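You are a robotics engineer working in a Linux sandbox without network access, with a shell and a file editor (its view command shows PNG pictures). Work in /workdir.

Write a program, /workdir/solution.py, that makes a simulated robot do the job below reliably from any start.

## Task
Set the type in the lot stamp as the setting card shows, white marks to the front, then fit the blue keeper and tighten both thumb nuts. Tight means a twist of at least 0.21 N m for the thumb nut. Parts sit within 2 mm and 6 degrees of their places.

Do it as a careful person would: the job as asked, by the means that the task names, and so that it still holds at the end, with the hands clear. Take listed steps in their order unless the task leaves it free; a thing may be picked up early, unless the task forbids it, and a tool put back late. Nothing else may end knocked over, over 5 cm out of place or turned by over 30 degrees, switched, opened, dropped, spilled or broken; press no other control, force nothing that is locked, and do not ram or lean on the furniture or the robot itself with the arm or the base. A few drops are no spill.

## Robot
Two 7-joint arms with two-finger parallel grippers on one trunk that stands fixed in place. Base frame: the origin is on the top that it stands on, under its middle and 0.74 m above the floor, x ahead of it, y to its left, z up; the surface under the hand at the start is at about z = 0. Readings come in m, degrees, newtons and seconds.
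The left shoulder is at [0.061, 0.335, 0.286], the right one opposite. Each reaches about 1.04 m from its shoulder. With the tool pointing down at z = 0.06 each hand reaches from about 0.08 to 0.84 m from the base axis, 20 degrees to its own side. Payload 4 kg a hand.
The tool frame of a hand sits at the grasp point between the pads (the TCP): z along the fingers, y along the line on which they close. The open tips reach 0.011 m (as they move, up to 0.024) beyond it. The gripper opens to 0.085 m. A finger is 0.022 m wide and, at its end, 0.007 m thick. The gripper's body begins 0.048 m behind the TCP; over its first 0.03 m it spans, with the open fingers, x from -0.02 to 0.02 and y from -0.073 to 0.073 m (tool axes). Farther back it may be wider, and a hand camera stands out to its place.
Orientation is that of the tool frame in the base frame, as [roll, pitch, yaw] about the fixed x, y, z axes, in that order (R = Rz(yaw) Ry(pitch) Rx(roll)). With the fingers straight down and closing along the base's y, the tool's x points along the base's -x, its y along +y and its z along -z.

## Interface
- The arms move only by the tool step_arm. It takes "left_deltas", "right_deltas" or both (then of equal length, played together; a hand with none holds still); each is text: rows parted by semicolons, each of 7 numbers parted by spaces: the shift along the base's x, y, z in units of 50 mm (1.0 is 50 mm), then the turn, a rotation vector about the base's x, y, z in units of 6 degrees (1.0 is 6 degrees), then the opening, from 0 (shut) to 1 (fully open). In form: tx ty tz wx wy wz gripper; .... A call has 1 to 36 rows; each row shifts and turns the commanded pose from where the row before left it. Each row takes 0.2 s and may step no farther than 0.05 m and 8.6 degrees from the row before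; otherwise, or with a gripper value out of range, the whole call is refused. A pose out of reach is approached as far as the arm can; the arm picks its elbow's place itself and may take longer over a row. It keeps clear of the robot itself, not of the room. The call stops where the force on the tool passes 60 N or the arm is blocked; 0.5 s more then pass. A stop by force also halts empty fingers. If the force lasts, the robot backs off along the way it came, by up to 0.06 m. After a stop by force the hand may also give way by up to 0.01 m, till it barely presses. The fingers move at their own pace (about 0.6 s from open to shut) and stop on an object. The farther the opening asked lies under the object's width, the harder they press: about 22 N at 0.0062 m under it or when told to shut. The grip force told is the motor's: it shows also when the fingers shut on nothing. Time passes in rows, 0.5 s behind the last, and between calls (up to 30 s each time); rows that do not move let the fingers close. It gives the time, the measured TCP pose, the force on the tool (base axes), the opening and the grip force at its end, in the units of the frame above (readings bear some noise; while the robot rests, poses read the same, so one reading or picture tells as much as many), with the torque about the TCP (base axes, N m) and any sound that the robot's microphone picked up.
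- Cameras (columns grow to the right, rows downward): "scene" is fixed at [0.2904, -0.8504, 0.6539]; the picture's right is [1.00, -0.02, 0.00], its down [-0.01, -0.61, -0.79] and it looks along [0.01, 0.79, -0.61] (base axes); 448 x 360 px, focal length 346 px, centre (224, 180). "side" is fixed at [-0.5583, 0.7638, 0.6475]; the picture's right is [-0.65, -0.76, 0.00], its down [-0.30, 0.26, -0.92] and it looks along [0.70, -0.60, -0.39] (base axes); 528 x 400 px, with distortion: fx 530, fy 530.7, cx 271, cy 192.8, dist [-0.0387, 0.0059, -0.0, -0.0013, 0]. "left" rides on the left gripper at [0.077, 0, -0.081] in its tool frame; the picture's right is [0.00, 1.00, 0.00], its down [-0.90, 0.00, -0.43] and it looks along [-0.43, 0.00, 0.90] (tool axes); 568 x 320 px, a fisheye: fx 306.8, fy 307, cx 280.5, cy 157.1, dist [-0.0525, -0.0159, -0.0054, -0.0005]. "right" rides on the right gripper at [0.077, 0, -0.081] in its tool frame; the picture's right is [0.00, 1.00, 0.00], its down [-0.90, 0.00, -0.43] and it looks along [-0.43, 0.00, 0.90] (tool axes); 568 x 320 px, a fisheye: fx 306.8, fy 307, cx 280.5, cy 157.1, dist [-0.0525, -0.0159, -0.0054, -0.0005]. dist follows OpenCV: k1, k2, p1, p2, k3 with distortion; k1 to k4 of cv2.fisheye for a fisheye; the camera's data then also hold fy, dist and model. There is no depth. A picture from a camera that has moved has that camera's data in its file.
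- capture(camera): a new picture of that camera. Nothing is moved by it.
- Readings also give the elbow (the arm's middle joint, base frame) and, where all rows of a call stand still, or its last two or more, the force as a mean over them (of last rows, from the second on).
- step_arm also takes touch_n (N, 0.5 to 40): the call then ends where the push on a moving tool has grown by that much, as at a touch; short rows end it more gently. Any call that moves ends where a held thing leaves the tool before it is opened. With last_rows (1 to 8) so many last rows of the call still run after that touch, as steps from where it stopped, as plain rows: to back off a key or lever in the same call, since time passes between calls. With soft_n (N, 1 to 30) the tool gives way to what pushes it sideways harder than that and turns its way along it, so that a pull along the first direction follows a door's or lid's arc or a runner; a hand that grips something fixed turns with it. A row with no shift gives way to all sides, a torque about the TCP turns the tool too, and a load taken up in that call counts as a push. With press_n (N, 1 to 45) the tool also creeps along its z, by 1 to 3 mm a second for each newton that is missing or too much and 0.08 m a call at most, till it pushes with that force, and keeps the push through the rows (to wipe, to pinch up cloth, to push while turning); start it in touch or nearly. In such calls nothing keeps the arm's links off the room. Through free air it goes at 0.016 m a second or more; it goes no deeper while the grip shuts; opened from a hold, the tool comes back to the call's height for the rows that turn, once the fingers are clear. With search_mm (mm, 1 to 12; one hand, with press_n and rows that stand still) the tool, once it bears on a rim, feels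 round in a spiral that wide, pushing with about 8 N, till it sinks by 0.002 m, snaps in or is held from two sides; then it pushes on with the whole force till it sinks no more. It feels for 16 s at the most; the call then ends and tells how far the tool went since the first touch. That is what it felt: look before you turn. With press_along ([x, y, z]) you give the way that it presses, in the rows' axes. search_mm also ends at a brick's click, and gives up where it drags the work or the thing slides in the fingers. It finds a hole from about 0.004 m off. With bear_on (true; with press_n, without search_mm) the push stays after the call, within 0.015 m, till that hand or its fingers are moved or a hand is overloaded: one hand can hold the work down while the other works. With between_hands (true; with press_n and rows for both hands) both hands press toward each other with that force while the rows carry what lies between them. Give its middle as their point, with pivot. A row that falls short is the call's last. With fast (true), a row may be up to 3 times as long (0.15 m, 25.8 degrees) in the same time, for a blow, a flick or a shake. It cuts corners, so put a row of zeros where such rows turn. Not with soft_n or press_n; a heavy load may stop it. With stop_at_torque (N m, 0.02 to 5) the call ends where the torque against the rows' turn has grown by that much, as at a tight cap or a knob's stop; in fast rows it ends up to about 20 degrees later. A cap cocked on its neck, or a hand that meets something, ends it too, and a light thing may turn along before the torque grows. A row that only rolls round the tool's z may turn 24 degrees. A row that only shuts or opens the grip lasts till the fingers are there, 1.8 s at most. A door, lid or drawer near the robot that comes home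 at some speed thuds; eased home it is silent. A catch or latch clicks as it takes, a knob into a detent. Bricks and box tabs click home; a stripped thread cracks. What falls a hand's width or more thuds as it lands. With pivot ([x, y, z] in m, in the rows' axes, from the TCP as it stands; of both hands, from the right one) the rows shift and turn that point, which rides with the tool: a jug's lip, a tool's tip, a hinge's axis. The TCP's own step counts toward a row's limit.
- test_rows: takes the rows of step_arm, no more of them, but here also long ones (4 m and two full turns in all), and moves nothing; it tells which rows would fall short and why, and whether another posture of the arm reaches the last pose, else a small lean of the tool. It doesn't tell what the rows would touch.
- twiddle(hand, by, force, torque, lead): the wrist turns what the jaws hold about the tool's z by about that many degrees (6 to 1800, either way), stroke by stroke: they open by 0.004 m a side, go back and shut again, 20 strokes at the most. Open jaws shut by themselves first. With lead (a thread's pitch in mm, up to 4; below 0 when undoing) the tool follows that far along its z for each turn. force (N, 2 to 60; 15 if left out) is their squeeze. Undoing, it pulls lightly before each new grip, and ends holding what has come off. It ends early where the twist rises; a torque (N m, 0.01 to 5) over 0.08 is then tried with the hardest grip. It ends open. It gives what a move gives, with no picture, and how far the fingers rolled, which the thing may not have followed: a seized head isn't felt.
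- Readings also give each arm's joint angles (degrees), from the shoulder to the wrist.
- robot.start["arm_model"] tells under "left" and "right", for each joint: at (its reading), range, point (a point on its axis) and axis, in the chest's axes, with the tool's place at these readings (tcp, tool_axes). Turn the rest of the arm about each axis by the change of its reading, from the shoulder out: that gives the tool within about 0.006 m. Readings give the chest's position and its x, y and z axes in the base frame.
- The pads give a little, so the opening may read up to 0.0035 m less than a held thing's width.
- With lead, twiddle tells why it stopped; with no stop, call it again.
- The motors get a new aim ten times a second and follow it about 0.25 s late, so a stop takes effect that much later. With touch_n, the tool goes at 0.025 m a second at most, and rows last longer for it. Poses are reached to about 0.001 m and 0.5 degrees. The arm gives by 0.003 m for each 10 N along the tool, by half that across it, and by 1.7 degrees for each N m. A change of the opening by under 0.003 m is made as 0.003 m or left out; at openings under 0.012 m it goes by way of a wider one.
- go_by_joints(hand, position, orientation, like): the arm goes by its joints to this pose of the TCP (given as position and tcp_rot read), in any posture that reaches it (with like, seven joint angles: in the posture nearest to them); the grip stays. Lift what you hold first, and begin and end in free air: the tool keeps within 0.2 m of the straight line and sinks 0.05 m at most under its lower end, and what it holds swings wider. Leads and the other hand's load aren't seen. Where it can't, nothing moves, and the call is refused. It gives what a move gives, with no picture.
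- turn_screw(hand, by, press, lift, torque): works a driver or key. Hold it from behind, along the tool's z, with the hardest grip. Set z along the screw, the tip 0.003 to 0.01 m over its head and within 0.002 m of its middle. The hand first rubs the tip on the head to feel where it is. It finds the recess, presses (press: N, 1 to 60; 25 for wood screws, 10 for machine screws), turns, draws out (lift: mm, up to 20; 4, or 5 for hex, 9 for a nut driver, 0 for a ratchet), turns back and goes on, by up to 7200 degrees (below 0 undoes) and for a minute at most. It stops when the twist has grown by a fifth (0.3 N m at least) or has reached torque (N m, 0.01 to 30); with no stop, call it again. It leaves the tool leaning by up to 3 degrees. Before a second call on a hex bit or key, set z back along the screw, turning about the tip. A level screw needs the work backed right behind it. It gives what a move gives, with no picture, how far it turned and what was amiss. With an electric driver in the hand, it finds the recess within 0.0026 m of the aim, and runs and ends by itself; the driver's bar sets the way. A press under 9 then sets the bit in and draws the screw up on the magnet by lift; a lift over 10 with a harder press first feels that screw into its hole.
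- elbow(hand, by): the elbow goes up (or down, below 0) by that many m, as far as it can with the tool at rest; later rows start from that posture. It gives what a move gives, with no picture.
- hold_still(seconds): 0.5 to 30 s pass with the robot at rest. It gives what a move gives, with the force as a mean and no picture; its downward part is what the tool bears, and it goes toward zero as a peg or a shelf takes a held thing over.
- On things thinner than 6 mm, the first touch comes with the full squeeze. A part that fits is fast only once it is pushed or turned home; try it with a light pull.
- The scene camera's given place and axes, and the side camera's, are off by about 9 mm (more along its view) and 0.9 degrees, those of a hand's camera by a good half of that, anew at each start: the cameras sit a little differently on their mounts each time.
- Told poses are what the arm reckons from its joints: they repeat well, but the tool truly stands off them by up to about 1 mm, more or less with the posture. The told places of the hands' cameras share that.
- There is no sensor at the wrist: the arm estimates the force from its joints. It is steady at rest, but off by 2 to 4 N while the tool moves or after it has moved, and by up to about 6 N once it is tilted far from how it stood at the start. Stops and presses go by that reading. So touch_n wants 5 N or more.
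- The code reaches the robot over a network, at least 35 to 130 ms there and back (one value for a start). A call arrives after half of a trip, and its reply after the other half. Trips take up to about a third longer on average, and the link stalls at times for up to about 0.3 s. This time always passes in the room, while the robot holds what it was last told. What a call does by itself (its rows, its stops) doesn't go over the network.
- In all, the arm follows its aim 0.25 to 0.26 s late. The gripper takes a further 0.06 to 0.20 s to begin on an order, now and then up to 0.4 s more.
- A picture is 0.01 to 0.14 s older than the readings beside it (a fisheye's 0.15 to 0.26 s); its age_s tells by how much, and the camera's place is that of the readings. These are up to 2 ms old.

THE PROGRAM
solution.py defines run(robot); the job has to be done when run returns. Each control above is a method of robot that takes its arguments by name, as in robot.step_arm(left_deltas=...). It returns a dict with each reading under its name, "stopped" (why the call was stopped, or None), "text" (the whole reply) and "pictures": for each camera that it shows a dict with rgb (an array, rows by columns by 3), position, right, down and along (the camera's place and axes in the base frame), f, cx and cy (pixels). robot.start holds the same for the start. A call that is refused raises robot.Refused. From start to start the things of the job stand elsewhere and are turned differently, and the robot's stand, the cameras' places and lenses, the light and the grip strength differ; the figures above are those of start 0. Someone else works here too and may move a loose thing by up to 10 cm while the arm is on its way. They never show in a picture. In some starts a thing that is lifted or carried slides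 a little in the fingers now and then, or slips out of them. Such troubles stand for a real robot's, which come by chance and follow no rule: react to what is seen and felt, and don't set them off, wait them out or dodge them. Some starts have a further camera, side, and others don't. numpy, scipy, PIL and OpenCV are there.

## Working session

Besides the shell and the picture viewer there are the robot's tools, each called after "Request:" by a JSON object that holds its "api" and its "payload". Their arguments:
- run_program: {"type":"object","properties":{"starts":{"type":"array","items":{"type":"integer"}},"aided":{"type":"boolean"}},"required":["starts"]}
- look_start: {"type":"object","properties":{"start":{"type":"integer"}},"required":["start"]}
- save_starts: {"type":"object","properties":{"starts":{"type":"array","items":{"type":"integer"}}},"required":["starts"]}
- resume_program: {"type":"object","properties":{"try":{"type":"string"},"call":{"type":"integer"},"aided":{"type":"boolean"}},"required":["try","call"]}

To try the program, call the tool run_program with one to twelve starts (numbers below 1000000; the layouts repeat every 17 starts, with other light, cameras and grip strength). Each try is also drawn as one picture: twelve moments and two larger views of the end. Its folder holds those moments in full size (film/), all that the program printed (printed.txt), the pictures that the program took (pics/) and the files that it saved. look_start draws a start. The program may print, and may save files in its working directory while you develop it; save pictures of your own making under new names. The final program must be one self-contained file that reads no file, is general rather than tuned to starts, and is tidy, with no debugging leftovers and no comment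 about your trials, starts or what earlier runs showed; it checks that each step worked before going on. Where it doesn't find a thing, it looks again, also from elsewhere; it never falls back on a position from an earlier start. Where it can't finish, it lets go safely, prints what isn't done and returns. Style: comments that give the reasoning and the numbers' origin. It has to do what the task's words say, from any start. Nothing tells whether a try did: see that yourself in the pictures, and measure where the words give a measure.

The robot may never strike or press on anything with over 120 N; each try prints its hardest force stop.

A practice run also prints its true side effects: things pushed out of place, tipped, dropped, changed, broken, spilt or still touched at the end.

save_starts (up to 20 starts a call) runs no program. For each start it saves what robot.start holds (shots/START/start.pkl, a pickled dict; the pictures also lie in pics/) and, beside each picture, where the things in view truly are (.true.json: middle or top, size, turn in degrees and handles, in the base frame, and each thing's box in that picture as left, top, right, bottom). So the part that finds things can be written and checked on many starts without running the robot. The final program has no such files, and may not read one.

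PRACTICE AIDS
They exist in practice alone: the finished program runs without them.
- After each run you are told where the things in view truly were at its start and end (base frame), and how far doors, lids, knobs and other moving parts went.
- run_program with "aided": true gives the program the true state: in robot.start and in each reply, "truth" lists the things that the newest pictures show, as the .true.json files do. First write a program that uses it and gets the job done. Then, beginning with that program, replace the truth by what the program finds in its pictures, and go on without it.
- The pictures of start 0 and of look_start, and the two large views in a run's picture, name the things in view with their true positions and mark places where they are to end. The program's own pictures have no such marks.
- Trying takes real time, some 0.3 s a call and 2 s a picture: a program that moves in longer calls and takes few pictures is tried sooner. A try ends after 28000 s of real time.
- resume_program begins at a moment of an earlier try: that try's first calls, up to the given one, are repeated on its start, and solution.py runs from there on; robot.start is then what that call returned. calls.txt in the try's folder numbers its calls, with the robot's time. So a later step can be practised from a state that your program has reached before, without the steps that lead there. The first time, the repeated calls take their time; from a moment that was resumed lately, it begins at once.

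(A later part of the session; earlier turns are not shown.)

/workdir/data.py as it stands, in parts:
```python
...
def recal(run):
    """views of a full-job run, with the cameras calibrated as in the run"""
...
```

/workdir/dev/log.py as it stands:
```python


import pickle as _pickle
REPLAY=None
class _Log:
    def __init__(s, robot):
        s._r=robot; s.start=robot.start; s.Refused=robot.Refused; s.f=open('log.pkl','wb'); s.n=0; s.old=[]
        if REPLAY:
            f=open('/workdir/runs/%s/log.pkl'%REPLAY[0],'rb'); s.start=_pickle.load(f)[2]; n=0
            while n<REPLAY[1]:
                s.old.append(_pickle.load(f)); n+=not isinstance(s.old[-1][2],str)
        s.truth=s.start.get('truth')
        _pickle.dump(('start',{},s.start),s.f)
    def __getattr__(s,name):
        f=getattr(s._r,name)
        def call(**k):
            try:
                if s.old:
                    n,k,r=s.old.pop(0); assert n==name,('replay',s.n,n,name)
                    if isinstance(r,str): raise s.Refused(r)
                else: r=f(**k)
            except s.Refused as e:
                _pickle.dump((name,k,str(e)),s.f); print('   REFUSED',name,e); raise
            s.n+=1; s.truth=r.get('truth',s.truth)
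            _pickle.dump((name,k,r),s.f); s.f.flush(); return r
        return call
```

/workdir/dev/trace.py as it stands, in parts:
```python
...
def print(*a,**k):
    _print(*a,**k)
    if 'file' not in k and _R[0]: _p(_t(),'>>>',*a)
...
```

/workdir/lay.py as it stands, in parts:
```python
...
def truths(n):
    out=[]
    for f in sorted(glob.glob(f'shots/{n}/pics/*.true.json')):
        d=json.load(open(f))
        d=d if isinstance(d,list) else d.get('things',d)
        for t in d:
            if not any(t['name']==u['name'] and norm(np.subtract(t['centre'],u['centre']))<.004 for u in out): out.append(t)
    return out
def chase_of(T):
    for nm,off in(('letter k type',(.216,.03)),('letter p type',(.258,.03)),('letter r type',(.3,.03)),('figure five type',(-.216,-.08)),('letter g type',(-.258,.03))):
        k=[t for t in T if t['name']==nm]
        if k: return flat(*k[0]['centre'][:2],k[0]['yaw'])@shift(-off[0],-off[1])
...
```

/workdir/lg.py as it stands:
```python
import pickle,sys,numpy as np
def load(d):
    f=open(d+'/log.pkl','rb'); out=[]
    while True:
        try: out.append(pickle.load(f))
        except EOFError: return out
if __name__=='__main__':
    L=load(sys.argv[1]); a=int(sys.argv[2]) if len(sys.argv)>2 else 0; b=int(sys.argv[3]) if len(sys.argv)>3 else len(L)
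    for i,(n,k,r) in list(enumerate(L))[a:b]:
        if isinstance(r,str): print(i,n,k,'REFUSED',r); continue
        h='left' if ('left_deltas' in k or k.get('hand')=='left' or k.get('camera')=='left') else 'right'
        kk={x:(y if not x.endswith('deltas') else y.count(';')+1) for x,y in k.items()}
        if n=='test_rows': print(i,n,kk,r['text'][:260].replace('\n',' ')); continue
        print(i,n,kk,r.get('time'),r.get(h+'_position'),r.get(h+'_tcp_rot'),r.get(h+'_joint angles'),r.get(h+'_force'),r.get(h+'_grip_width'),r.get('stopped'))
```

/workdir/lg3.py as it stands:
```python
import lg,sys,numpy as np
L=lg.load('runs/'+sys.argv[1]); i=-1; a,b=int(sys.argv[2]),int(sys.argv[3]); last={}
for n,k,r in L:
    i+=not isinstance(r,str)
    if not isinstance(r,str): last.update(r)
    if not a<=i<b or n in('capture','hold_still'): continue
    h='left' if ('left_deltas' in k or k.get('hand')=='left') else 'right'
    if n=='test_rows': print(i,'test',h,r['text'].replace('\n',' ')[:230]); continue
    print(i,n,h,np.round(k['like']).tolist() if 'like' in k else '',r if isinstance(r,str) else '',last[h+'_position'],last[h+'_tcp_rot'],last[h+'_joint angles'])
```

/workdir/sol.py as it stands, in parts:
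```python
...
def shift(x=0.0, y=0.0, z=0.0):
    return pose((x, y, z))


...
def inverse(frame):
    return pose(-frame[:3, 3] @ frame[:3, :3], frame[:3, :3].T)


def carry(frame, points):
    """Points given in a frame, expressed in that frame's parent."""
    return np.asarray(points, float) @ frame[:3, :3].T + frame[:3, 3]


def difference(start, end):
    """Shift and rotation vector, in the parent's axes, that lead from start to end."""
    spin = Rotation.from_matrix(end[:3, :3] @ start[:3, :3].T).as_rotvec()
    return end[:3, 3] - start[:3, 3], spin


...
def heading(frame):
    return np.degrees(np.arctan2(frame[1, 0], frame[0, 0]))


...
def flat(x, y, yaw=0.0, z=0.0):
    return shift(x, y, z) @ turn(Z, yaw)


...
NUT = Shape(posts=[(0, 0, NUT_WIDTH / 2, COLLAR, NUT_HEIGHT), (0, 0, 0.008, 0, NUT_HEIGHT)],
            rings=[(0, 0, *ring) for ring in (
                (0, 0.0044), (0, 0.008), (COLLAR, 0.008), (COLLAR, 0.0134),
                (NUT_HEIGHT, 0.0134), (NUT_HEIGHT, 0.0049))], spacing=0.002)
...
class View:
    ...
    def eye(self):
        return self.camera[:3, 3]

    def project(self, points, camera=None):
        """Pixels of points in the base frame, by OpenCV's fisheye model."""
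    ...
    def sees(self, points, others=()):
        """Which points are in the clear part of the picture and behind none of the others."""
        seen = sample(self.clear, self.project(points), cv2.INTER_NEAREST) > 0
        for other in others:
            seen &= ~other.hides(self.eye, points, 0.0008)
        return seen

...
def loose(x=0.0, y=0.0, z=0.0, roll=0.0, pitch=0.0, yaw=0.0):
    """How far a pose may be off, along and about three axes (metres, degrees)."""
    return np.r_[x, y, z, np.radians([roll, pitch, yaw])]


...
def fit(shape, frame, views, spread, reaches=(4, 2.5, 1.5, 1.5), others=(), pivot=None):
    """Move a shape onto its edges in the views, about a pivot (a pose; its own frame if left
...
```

```bash
cd /workdir; awk '{c[$4]++} END{for(k in c) print k,c[k]}' runs/047_start7/calls.txt; awk '{t=$2; n=$1; if(t-p>25 && $4!="twiddle") print "gap",n,t-p,$4; p=t}' runs/047_start7/calls.txt | head -20;  sed -n '/SHOVE 8/,/SHOVE 12/p' runs/047_start7/trace.txt | cut -c1-150 | head -50
```

```text
twiddle 20
step_arm 350
go_by_joints 5
capture 160
hold_still 160
elbow 30
test_rows 1160
gap 407 30.9 elbow
gap 408 37.8 step_arm
gap 417 30.1 test_rows
gap 513 30 test_rows
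gap 605 30.1 test_rows
gap 611 30.1 test_rows
gap 702 30.1 test_rows
gap 708 30.1 test_rows
gap 799 30.1 test_rows
gap 807 30 test_rows
gap 819 30.1 test_rows
gap 910 30.1 test_rows
gap 916 30 test_rows
gap 1007 30 test_rows
gap 1013 30.1 test_rows
gap 1104 30 test_rows
gap 1110 30.1 test_rows
gap 1201 30.1 test_rows
gap 1207 30.1 test_rows
gap 1298 30.1 test_rows
 565.9 #346 >>> SHOVE 8 0.061 235
 568.6 #348 insert TROUBLE the piece of type has slipped out of the fingers
 568.6 #348 >>> Trying again for pocket 9: the piece of type has slipped out of the fingers.
 571.9 #351 free_hand 
 577.5 #355 locate_chase sup 0.89 0.88 0.89 0.88 (374.2, -30.1, -89.99)
 589.4 #358 call left go_by_joints  
 593.6 #362 look_down [-0.26 -0.05  0.  ]
 596.9 #366 look_down [-0.16  0.01  0.  ]
 596.9 #366 sightings n=2 0.45(-230 0 12) 0.40(75 0 35) 0.35(105 0 12) 0.33(45 0 60)
 607.9 #374 recognise TYPE n=2 cov 1.01 sup 0.71 (-243.0 -3.6 10.3|-86.3 87.3)
 624.3 #380 recognise TYPE n=3 cov 1.00 sup 0.71 (-242.7 -3.7 11.0|-84.4 88.8)
 635.8 #384 recognise TYPE n=4 cov 0.97 sup 0.73 (-242.6 -3.7 11.6|-83.1 89.9)
 635.8 #384 relocate 
 635.8 #384 recover 
 635.8 #384 next_move == pocket 9 piece of type left 14/30 DETOUR
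 661.8 #387 call left go_by_joints  
 666.2 #391 confirm True (-242.8 -4.1 11.6|-83.0 89.9) sup 0.69 like 1.00
 671.4 #395 confirm True (-243.1 -4.3 11.6|-82.2 89.9) sup 0.42 like 1.00
 676.2 #398 lift hold (-6.7 -19.0 -18.2|-80.9 -46.8 -46.8) w 38.7
 690.0 #405 put_down 
 690.0 #405 next_move == pocket 9 piece of type right 30/60 DETOUR
 693.7 #406 call left elbow  
 724.6 #407 call left elbow  
 769.0 #416 call left elbow  
 809.6 #512 call left elbow  
 809.6 #602 reach_round TROUBLE the right arm finds no way to [0.26  0.09  0.125]
 809.6 #602 >>> Trying again for pocket 9: the right arm finds no way to [0.26  0.09  0.125].
 850.2 #603 free_hand 
 851.1 #604 call left elbow  
 882.5 #610 call left elbow  
 923.2 #701 call left elbow  
 954.6 #707 call left elbow  
 995.4 #798 call left elbow  
1037.8 #805 locate_chase sup 0.99 0.99 0.99 0.99 (374.5, -28.3, -89.9)
1039.8 #806 call left elbow  
1072.8 #812 call right elbow  
1074.2 #818 call left elbow  
1114.8 #909 call left elbow  
1146.3 #915 call left elbow  
1187.2 #1006 call left elbow  
1218.6 #1012 call left elbow  
1259.2 #1103 call left elbow  
1290.6 #1109 call left elbow  
1332.0 #1200 call left elbow  
1363.4 #1206 call left elbow  
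1403.5 #1297 call left elbow  
1434.9 #1303 call left elbow  
1475.2 #1394 call left elbow  
1506.7 #1400 call left elbow  
1552.7 #1493 call left elbow  
```

```bash
cd /workdir; python3 lg3.py 047_start7 385 430 | cut -c1-300; python3 lg3.py 047_start7 1490 1530 | grep -v " test " | cut -c1-200
```

```text
385 test left every row is in reach
386 step_arm left   [0.2585, -0.0392, 0.36] [-180.0, 0.0, 0.0] [61.9, 14.5, 0.5, 79.8, -0.2, 85.7, -61.4]
387 go_by_joints left [26.0, 22.0, -55.0, 78.0, 18.0, 88.0, 94.0]  [0.2589, -0.0396, 0.3599] [179.7, -0.1, -173.0] [26.3, 22.4, -53.8, 78.1, 17.8, 88.6, 94.5]
388 test left every row is in reach
389 step_arm left   [0.3616, 0.1931, 0.125] [-179.5, 13.6, -172.9] [1.2, 18.6, -37.4, 132.8, 45.0, 29.1, 97.6]
392 step_arm left   [0.3608, 0.1921, 0.0537] [-179.5, 13.6, -173.0] [20.2, 28.6, -15.5, 138.0, 78.3, 16.0, 63.5]
393 step_arm left   [0.3614, 0.1918, 0.0275] [-179.5, 13.6, -172.9] [22.4, 33.7, -12.8, 138.9, 100.8, 15.6, 40.7]
396 step_arm left   [0.3613, 0.1919, 0.028] [-179.9, 13.4, -172.7] [23.5, 33.5, -11.8, 138.6, 97.9, 15.1, 43.1]
397 step_arm left   [0.3622, 0.1926, 0.0427] [-179.8, 13.4, -172.6] [25.1, 30.2, -9.1, 138.2, 84.0, 13.1, 57.3]
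398 step_arm left   [0.3614, 0.1923, 0.1251] [-179.8, 13.5, -172.6] [3.4, 18.4, -35.3, 132.6, 43.7, 29.2, 98.2]
399 step_arm left   [0.3614, 0.1921, 0.1505] [-179.8, 13.6, -172.7] [-1.8, 14.9, -40.3, 130.2, 36.0, 33.3, 106.4]
400 test left every row is in reach
401 step_arm left   [0.2744, 0.0862, 0.1502] [-179.7, -29.9, 89.7] [26.4, 48.3, -59.4, 100.3, 41.1, 89.6, 168.9]
402 step_arm left   [0.274, 0.0868, 0.0514] [-179.8, -29.9, 89.6] [29.6, 58.2, -53.1, 104.3, 49.3, 79.5, 162.7]
403 step_arm left   [0.2744, 0.0861, 0.0263] [-179.8, -29.9, 89.7] [30.5, 60.9, -51.3, 104.4, 51.5, 77.3, 161.3]
404 step_arm left   [0.2744, 0.0861, 0.0262] [-179.8, -29.8, 89.7] [30.5, 60.9, -51.3, 104.4, 51.5, 77.3, 161.3]
405 step_arm left   [0.2737, 0.0865, 0.0561] [-179.8, -29.8, 89.7] [29.5, 57.7, -53.4, 104.2, 48.8, 79.8, 162.8]
406 elbow left   [0.2738, 0.0863, 0.0559] [-179.8, -29.8, 89.7] [39.8, 49.0, -33.9, 104.6, 37.3, 69.2, 175.0]
407 elbow left   [0.2738, 0.0864, 0.0559] [-179.8, -29.8, 89.7] [39.7, 49.1, -33.9, 104.6, 37.3, 69.2, 174.9]
408 step_arm right   [0.5068, -0.3017, 0.2129] [-179.7, 0.1, -133.4] [25.9, 25.5, 32.5, 95.3, -14.9, 63.3, -122.7]
409 step_arm right   [0.3769, 0.0089, 0.161] [-179.7, 0.2, -90.2] [58.2, 29.7, 16.9, 96.6, -10.1, 55.0, -127.9]
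410 step_arm right   [0.3764, 0.0095, 0.1612] [-179.8, 0.2, -90.3] [58.3, 29.6, 16.9, 96.6, -10.1, 55.0, -128.0]
411 test right right hand would fall short: row 3, 4, 5, 6, 7, 8, 9, 10, 11, 12, 13, 14, 15, 16, 17, 18, 19 (row 3: the arm would meet the other arm; short by 0.01 m and 19.0 degrees; another posture of the arm reaches the last pose)
412 test right right hand would fall short: row 3, 4, 5, 6, 7, 8, 9, 10, 11, 12, 13, 14, 15, 16, 17, 18, 19 (row 3: the arm would meet the other arm; short by 0.01 m and 19.0 degrees; another posture of the arm reaches the last pose)
413 test right right hand would fall short: row 3, 4, 5, 6, 7, 8, 9, 10, 11, 12, 13, 14, 15, 16, 17, 18, 19 (row 3: the arm would meet the other arm; short by 0.01 m and 18.0 degrees; another posture of the arm reaches the last pose)
414 test right right hand would fall short: row 3, 4, 5, 6, 7, 8, 9, 10, 11, 12, 13, 14, 15, 16, 17, 18, 19 (row 3: the arm would meet the other arm; short by 0.01 m and 19.0 degrees; another posture of the arm reaches the last pose)
415 test right right hand would fall short: row 3, 4, 5, 6, 7, 8, 9, 10, 11, 12, 13, 14, 15, 16, 17, 18, 19 (row 3: the arm would meet the other arm; short by 0.01 m and 19.0 degrees; another posture of the arm reaches the last pose)
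416 elbow left   [0.2738, 0.0863, 0.0559] [-179.8, -29.8, 89.7] [39.7, 49.1, -33.9, 104.6, 37.3, 69.2, 174.9]
417 test right right hand would fall short: row 3, 4, 5, 6, 7, 8 (row 3: the arm would meet the other arm; short by 0.036 m and 0.0 degrees; no clear posture reaches the last pose from here)
418 test right right hand would fall short: row 3, 4, 5, 6, 7, 8 (row 3: the arm would meet the other arm; short by 0.036 m and 0.0 degrees; no clear posture reaches the last pose from here)
419 test right right hand would fall short: row 3, 4, 5, 6, 7, 8 (row 3: the arm would meet the other arm; short by 0.036 m and 0.0 degrees; no clear posture reaches the last pose from here)
420 test right right hand would fall short: row 3, 4, 5, 6, 7, 8 (row 3: the arm would meet the other arm; short by 0.036 m and 0.0 degrees; no clear posture reaches the last pose from here)
421 test right right hand would fall short: row 3, 4, 5, 6, 7, 8 (row 3: the arm would meet the other arm; short by 0.036 m and 0.0 degrees; no clear posture reaches the last pose from here)
422 test right right hand would fall short: row 3, 4, 5, 6, 7, 8 (row 3: the arm would meet the other arm; short by 0.036 m and 8.0 degrees; no clear posture reaches the last pose from here)
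423 test right right hand would fall short: row 3, 4, 5, 6, 7, 8 (row 3: the arm would meet the other arm; short by 0.036 m and 8.0 degrees; no clear posture reaches the last pose from here)
424 test right right hand would fall short: row 3, 4, 5, 6, 7, 8 (row 3: the arm would meet the other arm; short by 0.036 m and 8.0 degrees; no clear posture reaches the last pose from here)
425 test right right hand would fall short: row 3, 4, 5, 6, 7, 8 (row 3: the arm would meet the other arm; short by 0.036 m and 8.0 degrees; no clear posture reaches the last pose from here)
426 test right right hand would fall short: row 3, 4, 5, 6, 7, 8 (row 3: the arm would meet the other arm; short by 0.036 m and 8.0 degrees; no clear posture reaches the last pose from here)
427 test right right hand would fall short: row 3, 4, 5, 6, 7, 8, 9, 10, 11, 12, 13, 14, 15, 16, 17, 18, 19, 20 (row 3: the arm would meet the other arm; short by 0.013 m and 19.0 degrees; no clear posture reaches the last pose from here)
428 test right right hand would fall short: row 3, 4, 5, 6, 7, 8, 9, 10, 11, 12, 13, 14, 15, 16, 17, 18, 19, 20 (row 3: the arm would meet the other arm; short by 0.013 m and 19.0 degrees; no clear posture reaches the last pose from here)
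429 test right right hand would fall short: row 3, 4, 5, 6, 7, 8, 9, 10, 11, 12, 13, 14, 15, 16, 17, 18, 19, 20 (row 3: the arm would meet the other arm; short by 0.012 m and 17.0 degrees; no clear posture reaches the last pose from here)
1492 step_arm right   [0.4059, -0.5298, 0.3601] [-179.8, -0.1, 109.5] [-10.6, 12.2, 25.1, 83.8, -5.0, 85.4, 145.2]
1493 elbow left   [0.2747, 0.0863, 0.0558] [179.9, -29.7, 89.9] [39.7, 49.0, -33.9, 104.7, 37.5, 69.0, 174.7]
1495 step_arm left   [0.2596, -0.0391, 0.361] [-179.9, 0.0, 135.0] [22.4, 24.6, -61.5, 78.1, 21.5, 89.5, 143.3]
1496 go_by_joints left [55.0, 15.0, -9.0, 79.0, 2.0, 86.0, 116.0]  [0.2601, -0.0392, 0.3598] [-180.0, -0.3, 179.9] [55.7, 15.1, -7.6, 79.3, 1.8, 85.9, 117.0]
1498 step_arm left   [0.293, 0.1396, 0.3376] [-179.9, -19.7, -179.7] [28.5, 11.0, -0.7, 91.8, -9.5, 94.4, 151.2]
1502 step_arm left   [0.3535, 0.0392, 0.3371] [179.8, -19.8, -179.7] [35.5, 25.5, -0.8, 71.3, -11.3, 99.2, 143.2]
1506 step_arm left   [0.2797, 0.0898, 0.1405] [179.9, 0.2, -89.8] [59.0, 16.8, 14.3, 122.9, -6.2, 41.2, 49.3]
1510 step_arm left   [0.2826, 0.0866, 0.1413] [-180.0, 0.0, -179.9] [41.6, 17.4, -7.2, 121.7, 3.3, 41.1, 129.0]
1514 step_arm left   [0.4459, 0.4338, 0.3602] [-179.9, 0.2, -117.3] [2.0, 11.8, 21.9, 84.0, -4.3, 84.9, 137.1]
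1516 step_arm right   [0.2627, 0.0895, 0.1246] [179.8, -44.9, 0.1] [113.2, 41.3, 31.0, 112.1, 42.9, 38.4, -124.8]
1519 step_arm right   [0.262, 0.0896, 0.0449] [179.9, -44.9, -0.8] [103.7, 50.1, 16.9, 111.7, 58.3, 38.4, -145.9]
1520 step_arm right   [0.2617, 0.0891, 0.0262] [179.8, -44.9, -0.8] [103.0, 52.6, 15.8, 111.4, 60.7, 37.8, -149.5]
1523 step_arm right   [0.2617, 0.0893, 0.0267] [179.8, -44.9, -0.8] [103.0, 52.5, 15.8, 111.4, 60.7, 37.8, -149.4]
1524 step_arm right   [0.2613, 0.0894, 0.0418] [179.9, -44.8, -0.8] [102.7, 50.3, 15.3, 111.6, 59.7, 39.2, -147.3]
1525 step_arm right   [0.2615, 0.0888, 0.1255] [179.9, -44.8, -0.9] [101.0, 38.8, 12.8, 111.0, 54.2, 47.6, -135.4]
1526 step_arm right   [0.2615, 0.0894, 0.1505] [-180.0, -44.8, -0.9] [100.5, 35.7, 12.1, 110.1, 52.6, 50.4, -131.8]
1528 step_arm right   [0.2704, 0.0776, 0.1504] [180.0, -0.2, -174.2] [26.7, 45.5, -61.8, 96.1, 43.4, 65.9, 85.4]
1529 step_arm right   [0.2737, 0.0725, 0.1498] [-180.0, 45.1, -90.0] [-8.8, 65.6, -86.7, 134.2, 112.6, 37.0, 123.8]
```

```bash
cd /workdir; grep -E "recognise|calibrate" runs/047_start10/trace.txt | cut -c1-150; sed -n '/1522.4/,/1800/p' runs/047_start10/trace.txt | cut -c1-150 | head -40
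```

```text
 105.6 #54 calibrate right n=4 sup 0.93 [ 3.   0.  -3.9]
 153.8 #77 calibrate left n=8 sup 0.95 [ 0.9  1.8 -7. ]
 233.5 #118 recognise NUT n=2 cov 0.62 sup 0.31 (236.6 -139.1 61.9|135.0 180.0)
 265.6 #126 recognise NUT n=3 cov 0.88 sup 0.64 (234.0 -137.5 -0.1|131.2 0.0)
 279.0 #130 recognise NUT n=4 cov 0.88 sup 0.83 (235.2 -140.9 -2.8|-166.5 14.9)
 300.4 #138 recognise NUT n=2 cov 0.90 sup 0.68 (168.6 -78.2 -0.1|131.3 0.0)
 317.7 #143 recognise NUT n=3 cov 0.89 sup 0.85 (168.6 -75.1 -1.3|-12.4 14.0)
 366.7 #156 recognise SPACER n=2 cov 0.69 sup 0.66 (350.0 -67.7 33.9|1.4 180.0)
 390.5 #163 recognise SPACER n=3 cov 0.66 sup 0.75 (350.0 -68.0 -0.1|1.3 0.0)
 410.8 #171 recognise SPACER n=2 cov 0.80 sup 0.73 (342.7 -17.9 9.9|-5.5 90.0)
 966.0 #529 recognise SPACER n=2 cov 0.82 sup 0.55 (70.1 -93.3 18.0|135.1 90.0)
 978.0 #533 recognise SPACER n=3 cov 0.87 sup 0.80 (92.0 -68.7 10.0|-44.8 90.0)
1093.9 #597 recognise SPACER n=2 cov 0.75 sup 0.47 (93.4 -70.2 26.0|-45.0 90.0)
1105.1 #601 recognise SPACER n=3 cov 0.86 sup 0.76 (91.2 -67.9 10.0|-44.7 90.0)
1533.6 #861 recognise NUT n=2 cov 0.60 sup 0.27 (236.9 -137.3 70.0|133.5 180.0)
1543.9 #865 recognise NUT n=3 cov 0.87 sup 0.66 (234.0 -133.9 16.0|139.9 180.0)
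1575.9 #874 recognise NUT n=4 cov 0.90 sup 0.87 (236.2 -135.4 -3.5|-105.8 9.3)
1662.8 #918 recognise NUT n=2 cov 0.94 sup 0.76 (280.7 -124.5 0.0|140.1 0.0)
1747.4 #954 recognise NUT n=2 cov 0.87 sup 0.74 (280.2 -122.7 24.0|129.4 180.0)
1775.4 #962 recognise NUT n=3 cov 0.86 sup 0.65 (281.0 -123.7 16.0|138.1 180.0)
1786.8 #966 recognise NUT n=4 cov 0.87 sup 0.74 (280.8 -123.4 16.0|133.0 180.0)
1522.4 #853 look_down [ 0.29 -0.11  0.  ]
1522.4 #853 sightings n=2 0.48(235 -135 35) 0.12(165 140 60)
1533.6 #861 recognise NUT n=2 cov 0.60 sup 0.27 (236.9 -137.3 70.0|133.5 180.0)
1543.9 #865 recognise NUT n=3 cov 0.87 sup 0.66 (234.0 -133.9 16.0|139.9 180.0)
1553.8 #866 call left elbow  
1571.2 #870 call left go_by_joints  
1575.9 #874 recognise NUT n=4 cov 0.90 sup 0.87 (236.2 -135.4 -3.5|-105.8 9.3)
1575.9 #874 relocate 
1575.9 #874 recover 
1575.9 #874 next_move == the left thumb nut thumb nut left 9/0 
1595.2 #877 call left go_by_joints  
1600.1 #881 confirm True (237.7 -134.7 -3.5|-107.8 9.3) sup 0.91 0.46 like 1.00
1604.8 #885 confirm True (238.6 -135.6 -3.5|-107.5 9.3) sup 0.67 0.19 like 0.98
1609.7 #888 lift TROUBLE the thumb nut has slipped out of the fingers
1609.7 #888 >>> Trying again for the left thumb nut: the thumb nut has slipped out of the fingers.
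1613.1 #891 free_hand 
1620.0 #895 locate_chase sup 0.98 0.98 0.98 0.98 (386.8, 138.1, -135.05)
1638.3 #898 call left go_by_joints  
1643.0 #902 confirm False (236.2 -139.2 -3.5|-106.0 9.3) sup 0.00 like 
1648.2 #906 look_down [ 0.18 -0.17  0.  ]
1651.6 #910 look_down [ 0.28 -0.11  0.  ]
1651.6 #910 sightings n=2 0.48(280 -125 12)
1662.8 #918 recognise NUT n=2 cov 0.94 sup 0.76 (280.7 -124.5 0.0|140.1 0.0)
1662.8 #918 relocate 
1662.8 #918 recover 
1662.8 #918 next_move == the left thumb nut thumb nut left 30/30 DETOUR
1673.4 #919 call left elbow  
1690.5 #922 call left go_by_joints  
1695.4 #926 confirm False (280.7 -124.5 0.0|140.1 0.0) sup 0.44 0.87 like 1.00
1695.4 #926 reach_round TROUBLE the thumb nut is not in its place
1695.4 #926 >>> Trying again for the left thumb nut: the thumb nut is not in its place.
1696.3 #927 free_hand 
1703.8 #931 locate_chase sup 0.98 0.98 0.98 0.98 (386.5, 138.3, -135.03)
1710.5 #935 confirm False (280.7 -124.2 0.0|140.1 0.0) sup 0.79 0.90 like 1.00
1728.0 #938 call left go_by_joints  
1732.7 #942 look_down [ 0.23 -0.15  0.  ]
1732.7 #942 look_down [ 0.33 -0.09  0.  ]
1736.1 #946 look_down [ 0.3  -0.08  0.  ]
1736.1 #946 sightings n=2 0.48(280 -125 35)
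1747.4 #954 recognise NUT n=2 cov 0.87 sup 0.74 (280.2 -122.7 24.0|129.4 180.0)
```

```bash
cd /workdir; export OMP_NUM_THREADS=1 OPENBLAS_NUM_THREADS=1; cat > t58.py <<'EOF'
from data import *
import sys
run=sys.argv[1]; room,V,F=recal(run); n=int(run.split('start')[1])%17; T=lay.truths(n); C=lay.chase_of(T)
print('chase err',((F-C)[:3,3]*1000).round(1),round(heading(inverse(C)@F),2),[ (a.name,(a.mount_error[:3,3]*1000).round(1),np.degrees(difference(np.eye(4),a.mount_error)[1]).round(2)) for a in room.arms])
for t in T:
    if 'nut' not in t['name']: continue
    P=flat(*t['centre'][:2]); print(t['centre'])
    for v in V:
        if v.call>int(sys.argv[2]) or norm(v.eye-P[:3,3])>.33 or not v.sees(carry(P,NUT.corners),[room.trunk]).all(): continue
        G,s=max((fit(NUT,P@shift(x,y),[v],loose(.005,.005),(4,2,1.5)) for x in(-.003,0,.003) for y in(-.003,0,.003)),key=lambda r:r[1])
        print(v.call,v.arm.name,'px',v.project(P[:3,3]).round(),'d %.2f'%norm(v.eye-P[:3,3]),'ray',((P[:3,3]-v.eye)/norm(v.eye-P[:3,3])).round(2),'err',((G-P)[:2,3]*1000).round(1),'dpx',(v.project(G[:3,3])-v.project(P[:3,3])).round(1),'%.2f'%s)
EOF
python3 t58.py 047_start10 200
```

```text
chase err [ 0.2  0.5 -0. ] 0.06 [('left', array([ 0.9,  1.8, -7. ]), array([-0.09,  0.09, -0.07])), ('right', array([ 3. ,  0. , -3.9]), array([-0.16, -0.44,  0.3 ]))]
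[0.211, 0.074, 0.008]
50 right px [196.  21.] d 0.25 ray [-0.2  -0.18 -0.96] err [1.3 0.2] dpx [1.3 0.7] 1.00
72 left px [193.  22.] d 0.26 ray [-0.2  -0.19 -0.96] err [ 0.8 -0.4] dpx [0.3 0.9] 1.00
114 left px [213. 200.] d 0.26 ray [ 0.38  0.07 -0.92] err [ 0.3 -0.3] dpx [-0.6 -0. ] 1.00
118 left px [358. 191.] d 0.26 ray [ 0.38 -0.02 -0.93] err [-0.2  1.4] dpx [ 1.  -1.2] 1.00
126 left px [355.  38.] d 0.23 ray [ 0.14 -0.2  -0.97] err [0.9 1.1] dpx [-0.2 -1.9] 1.00
130 left px [187.  50.] d 0.22 ray [-0.02  0.44 -0.9 ] err [ 0.9 -0.3] dpx [-0.7 -1. ] 1.00
134 left px [277. 113.] d 0.24 ray [ 0.22  0.21 -0.95] err [ 0.4 -0.1] dpx [-0.5  0.2] 1.00
138 left px [273. 120.] d 0.24 ray [ 0.22 -0.24 -0.95] err [0.2 1.8] dpx [ 1.9 -1.4] 0.95
143 left px [281. 122.] d 0.24 ray [-0.23 -0.23 -0.95] err [1.4 0.9] dpx [ 0.4 -1.9] 1.00
148 left px [475. 125.] d 0.31 ray [ 0.27  0.59 -0.76] err [0.1 2.2] dpx [ 1.  -1.4] 1.00
163 left px [ 84. 128.] d 0.31 ray [ 0.11  0.75 -0.65] err [ 1.  -0.6] dpx [-0.6 -1. ] 0.98
171 left px [465.  81.] d 0.30 ray [ 0.34  0.47 -0.81] err [0.1 1.3] dpx [ 0.8 -0.8] 1.00
200 left px [402. 183.] d 0.27 ray [ 0.06  0.61 -0.79] err [0.3 0.1] dpx [-0.2  0.3] 1.00
[0.123, 0.069, 0.008]
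114 left px [283. 121.] d 0.24 ray [ 0.05  0.06 -1.  ] err [ 0.3 -0.7] dpx [-0.9 -0.4] 1.00
118 left px [280. 119.] d 0.24 ray [ 0.04 -0.04 -1.  ] err [-0.5  0.9] dpx [ 0.4 -1.2] 1.00
126 left px [276. 119.] d 0.24 ray [-0.23 -0.21 -0.95] err [1.  0.8] dpx [ 0.1 -1.6] 1.00
130 left px [279. 117.] d 0.24 ray [-0.38  0.39 -0.84] err [ 1.  -0.6] dpx [-0.3 -1.2] 1.00
134 left px [356.  33.] d 0.23 ray [-0.15  0.19 -0.97] err [ 0.5 -0.6] dpx [-0.9 -0.2] 1.00
138 left px [187.  48.] d 0.24 ray [-0.15 -0.26 -0.95] err [0.4 1.4] dpx [ 1.5 -1. ] 1.00
143 left px [215. 193.] d 0.27 ray [-0.52 -0.22 -0.83] err [1.3 0.4] dpx [ 0.5 -1.2] 0.96
148 left px [411.  61.] d 0.29 ray [-0.02  0.6  -0.8 ] err [-0.4  1.4] dpx [ 0.4 -1.1] 1.00
200 left px [470. 113.] d 0.28 ray [-0.26  0.58 -0.77] err [ 0.4 -0.2] dpx [-0.4  0.2] 1.00
```

```bash
cd /workdir; ls; wc -l src/*.py; cat build.sh; cat ed.py
```

```text
build.sh
cases.py
d1.txt
d2.txt
data.py
dev
drops.py
dry.py
dump.py
dump2.py
e.py
ed.py
fitchase.py
geo.py
gl
glyphs.pkl
he_left0.npy
kin.py
lay.py
lg.py
lg2.py
lg3.py
lib0.py
m.png
m1.py
m2.png
m2.py
mkgl.py
mkset.py
mock.py
pics
replay.py
runs
sets
shots
show.py
sm.sh
sol.py
sol_keep.py
solution.py
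src
src_bak1
src_bak2
src_bak3
src_bak4
src_bak5
start0
t1.py
t10.py
t11.py
t12.py
t13.py
t14.py
t15.py
t16.py
t17.py
t18.py
t19.py
t2.py
t20.py
t21.py
t22.py
t23.py
t24.py
t25.py
t26.py
t27.py
t28.py
t29.py
t3.py
t30.py
t31.py
t32.py
t33.py
t34.py
t35.py
t36.py
t37.py
t38.py
t39.py
t4.py
t40.py
t41.py
t42.py
t43.py
t44.py
t45.py
t46.py
t47.py
t48.py
t49.py
t5.py
t50.py
t51.py
t52.py
t53.py
t54.py
t55.py
t56.py
t57.py
t58.py
t6.py
t7.py
t8.py
t9.py
tr.py
    16 src/00_head.py
   348 src/10_geometry.py
   572 src/20_vision.py
   385 src/30_arm.py
    87 src/40_room.py
   348 src/50_survey.py
   219 src/60_grasp.py
   478 src/70_job.py
  2453 total
#!/bin/bash
cd /workdir; cat src/*.py > solution.py
if [ -n "$1" ]; then cat dev/log.py "$@" >> solution.py; fi
cat src/*.py > sol.py
python3 -c "import ast;ast.parse(open('solution.py').read())"
def sub(path,a,b,n=1):
    s=open(path).read(); assert s.count(a)>=1,(path,a); open(path,'w').write(s.replace(a,b) if n==0 else s.replace(a,b,n))
def cut(path,a,b,new):
    s=open(path).read(); i=s.index(a); j=len(s) if b is None else s.index(b,i+1); open(path,'w').write(s[:i]+new+s[j:])
G,V,A,R,S,P,J=['src/'+x+'.py' for x in('10_geometry','20_vision','30_arm','40_room','50_survey','60_grasp','70_job')]
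```

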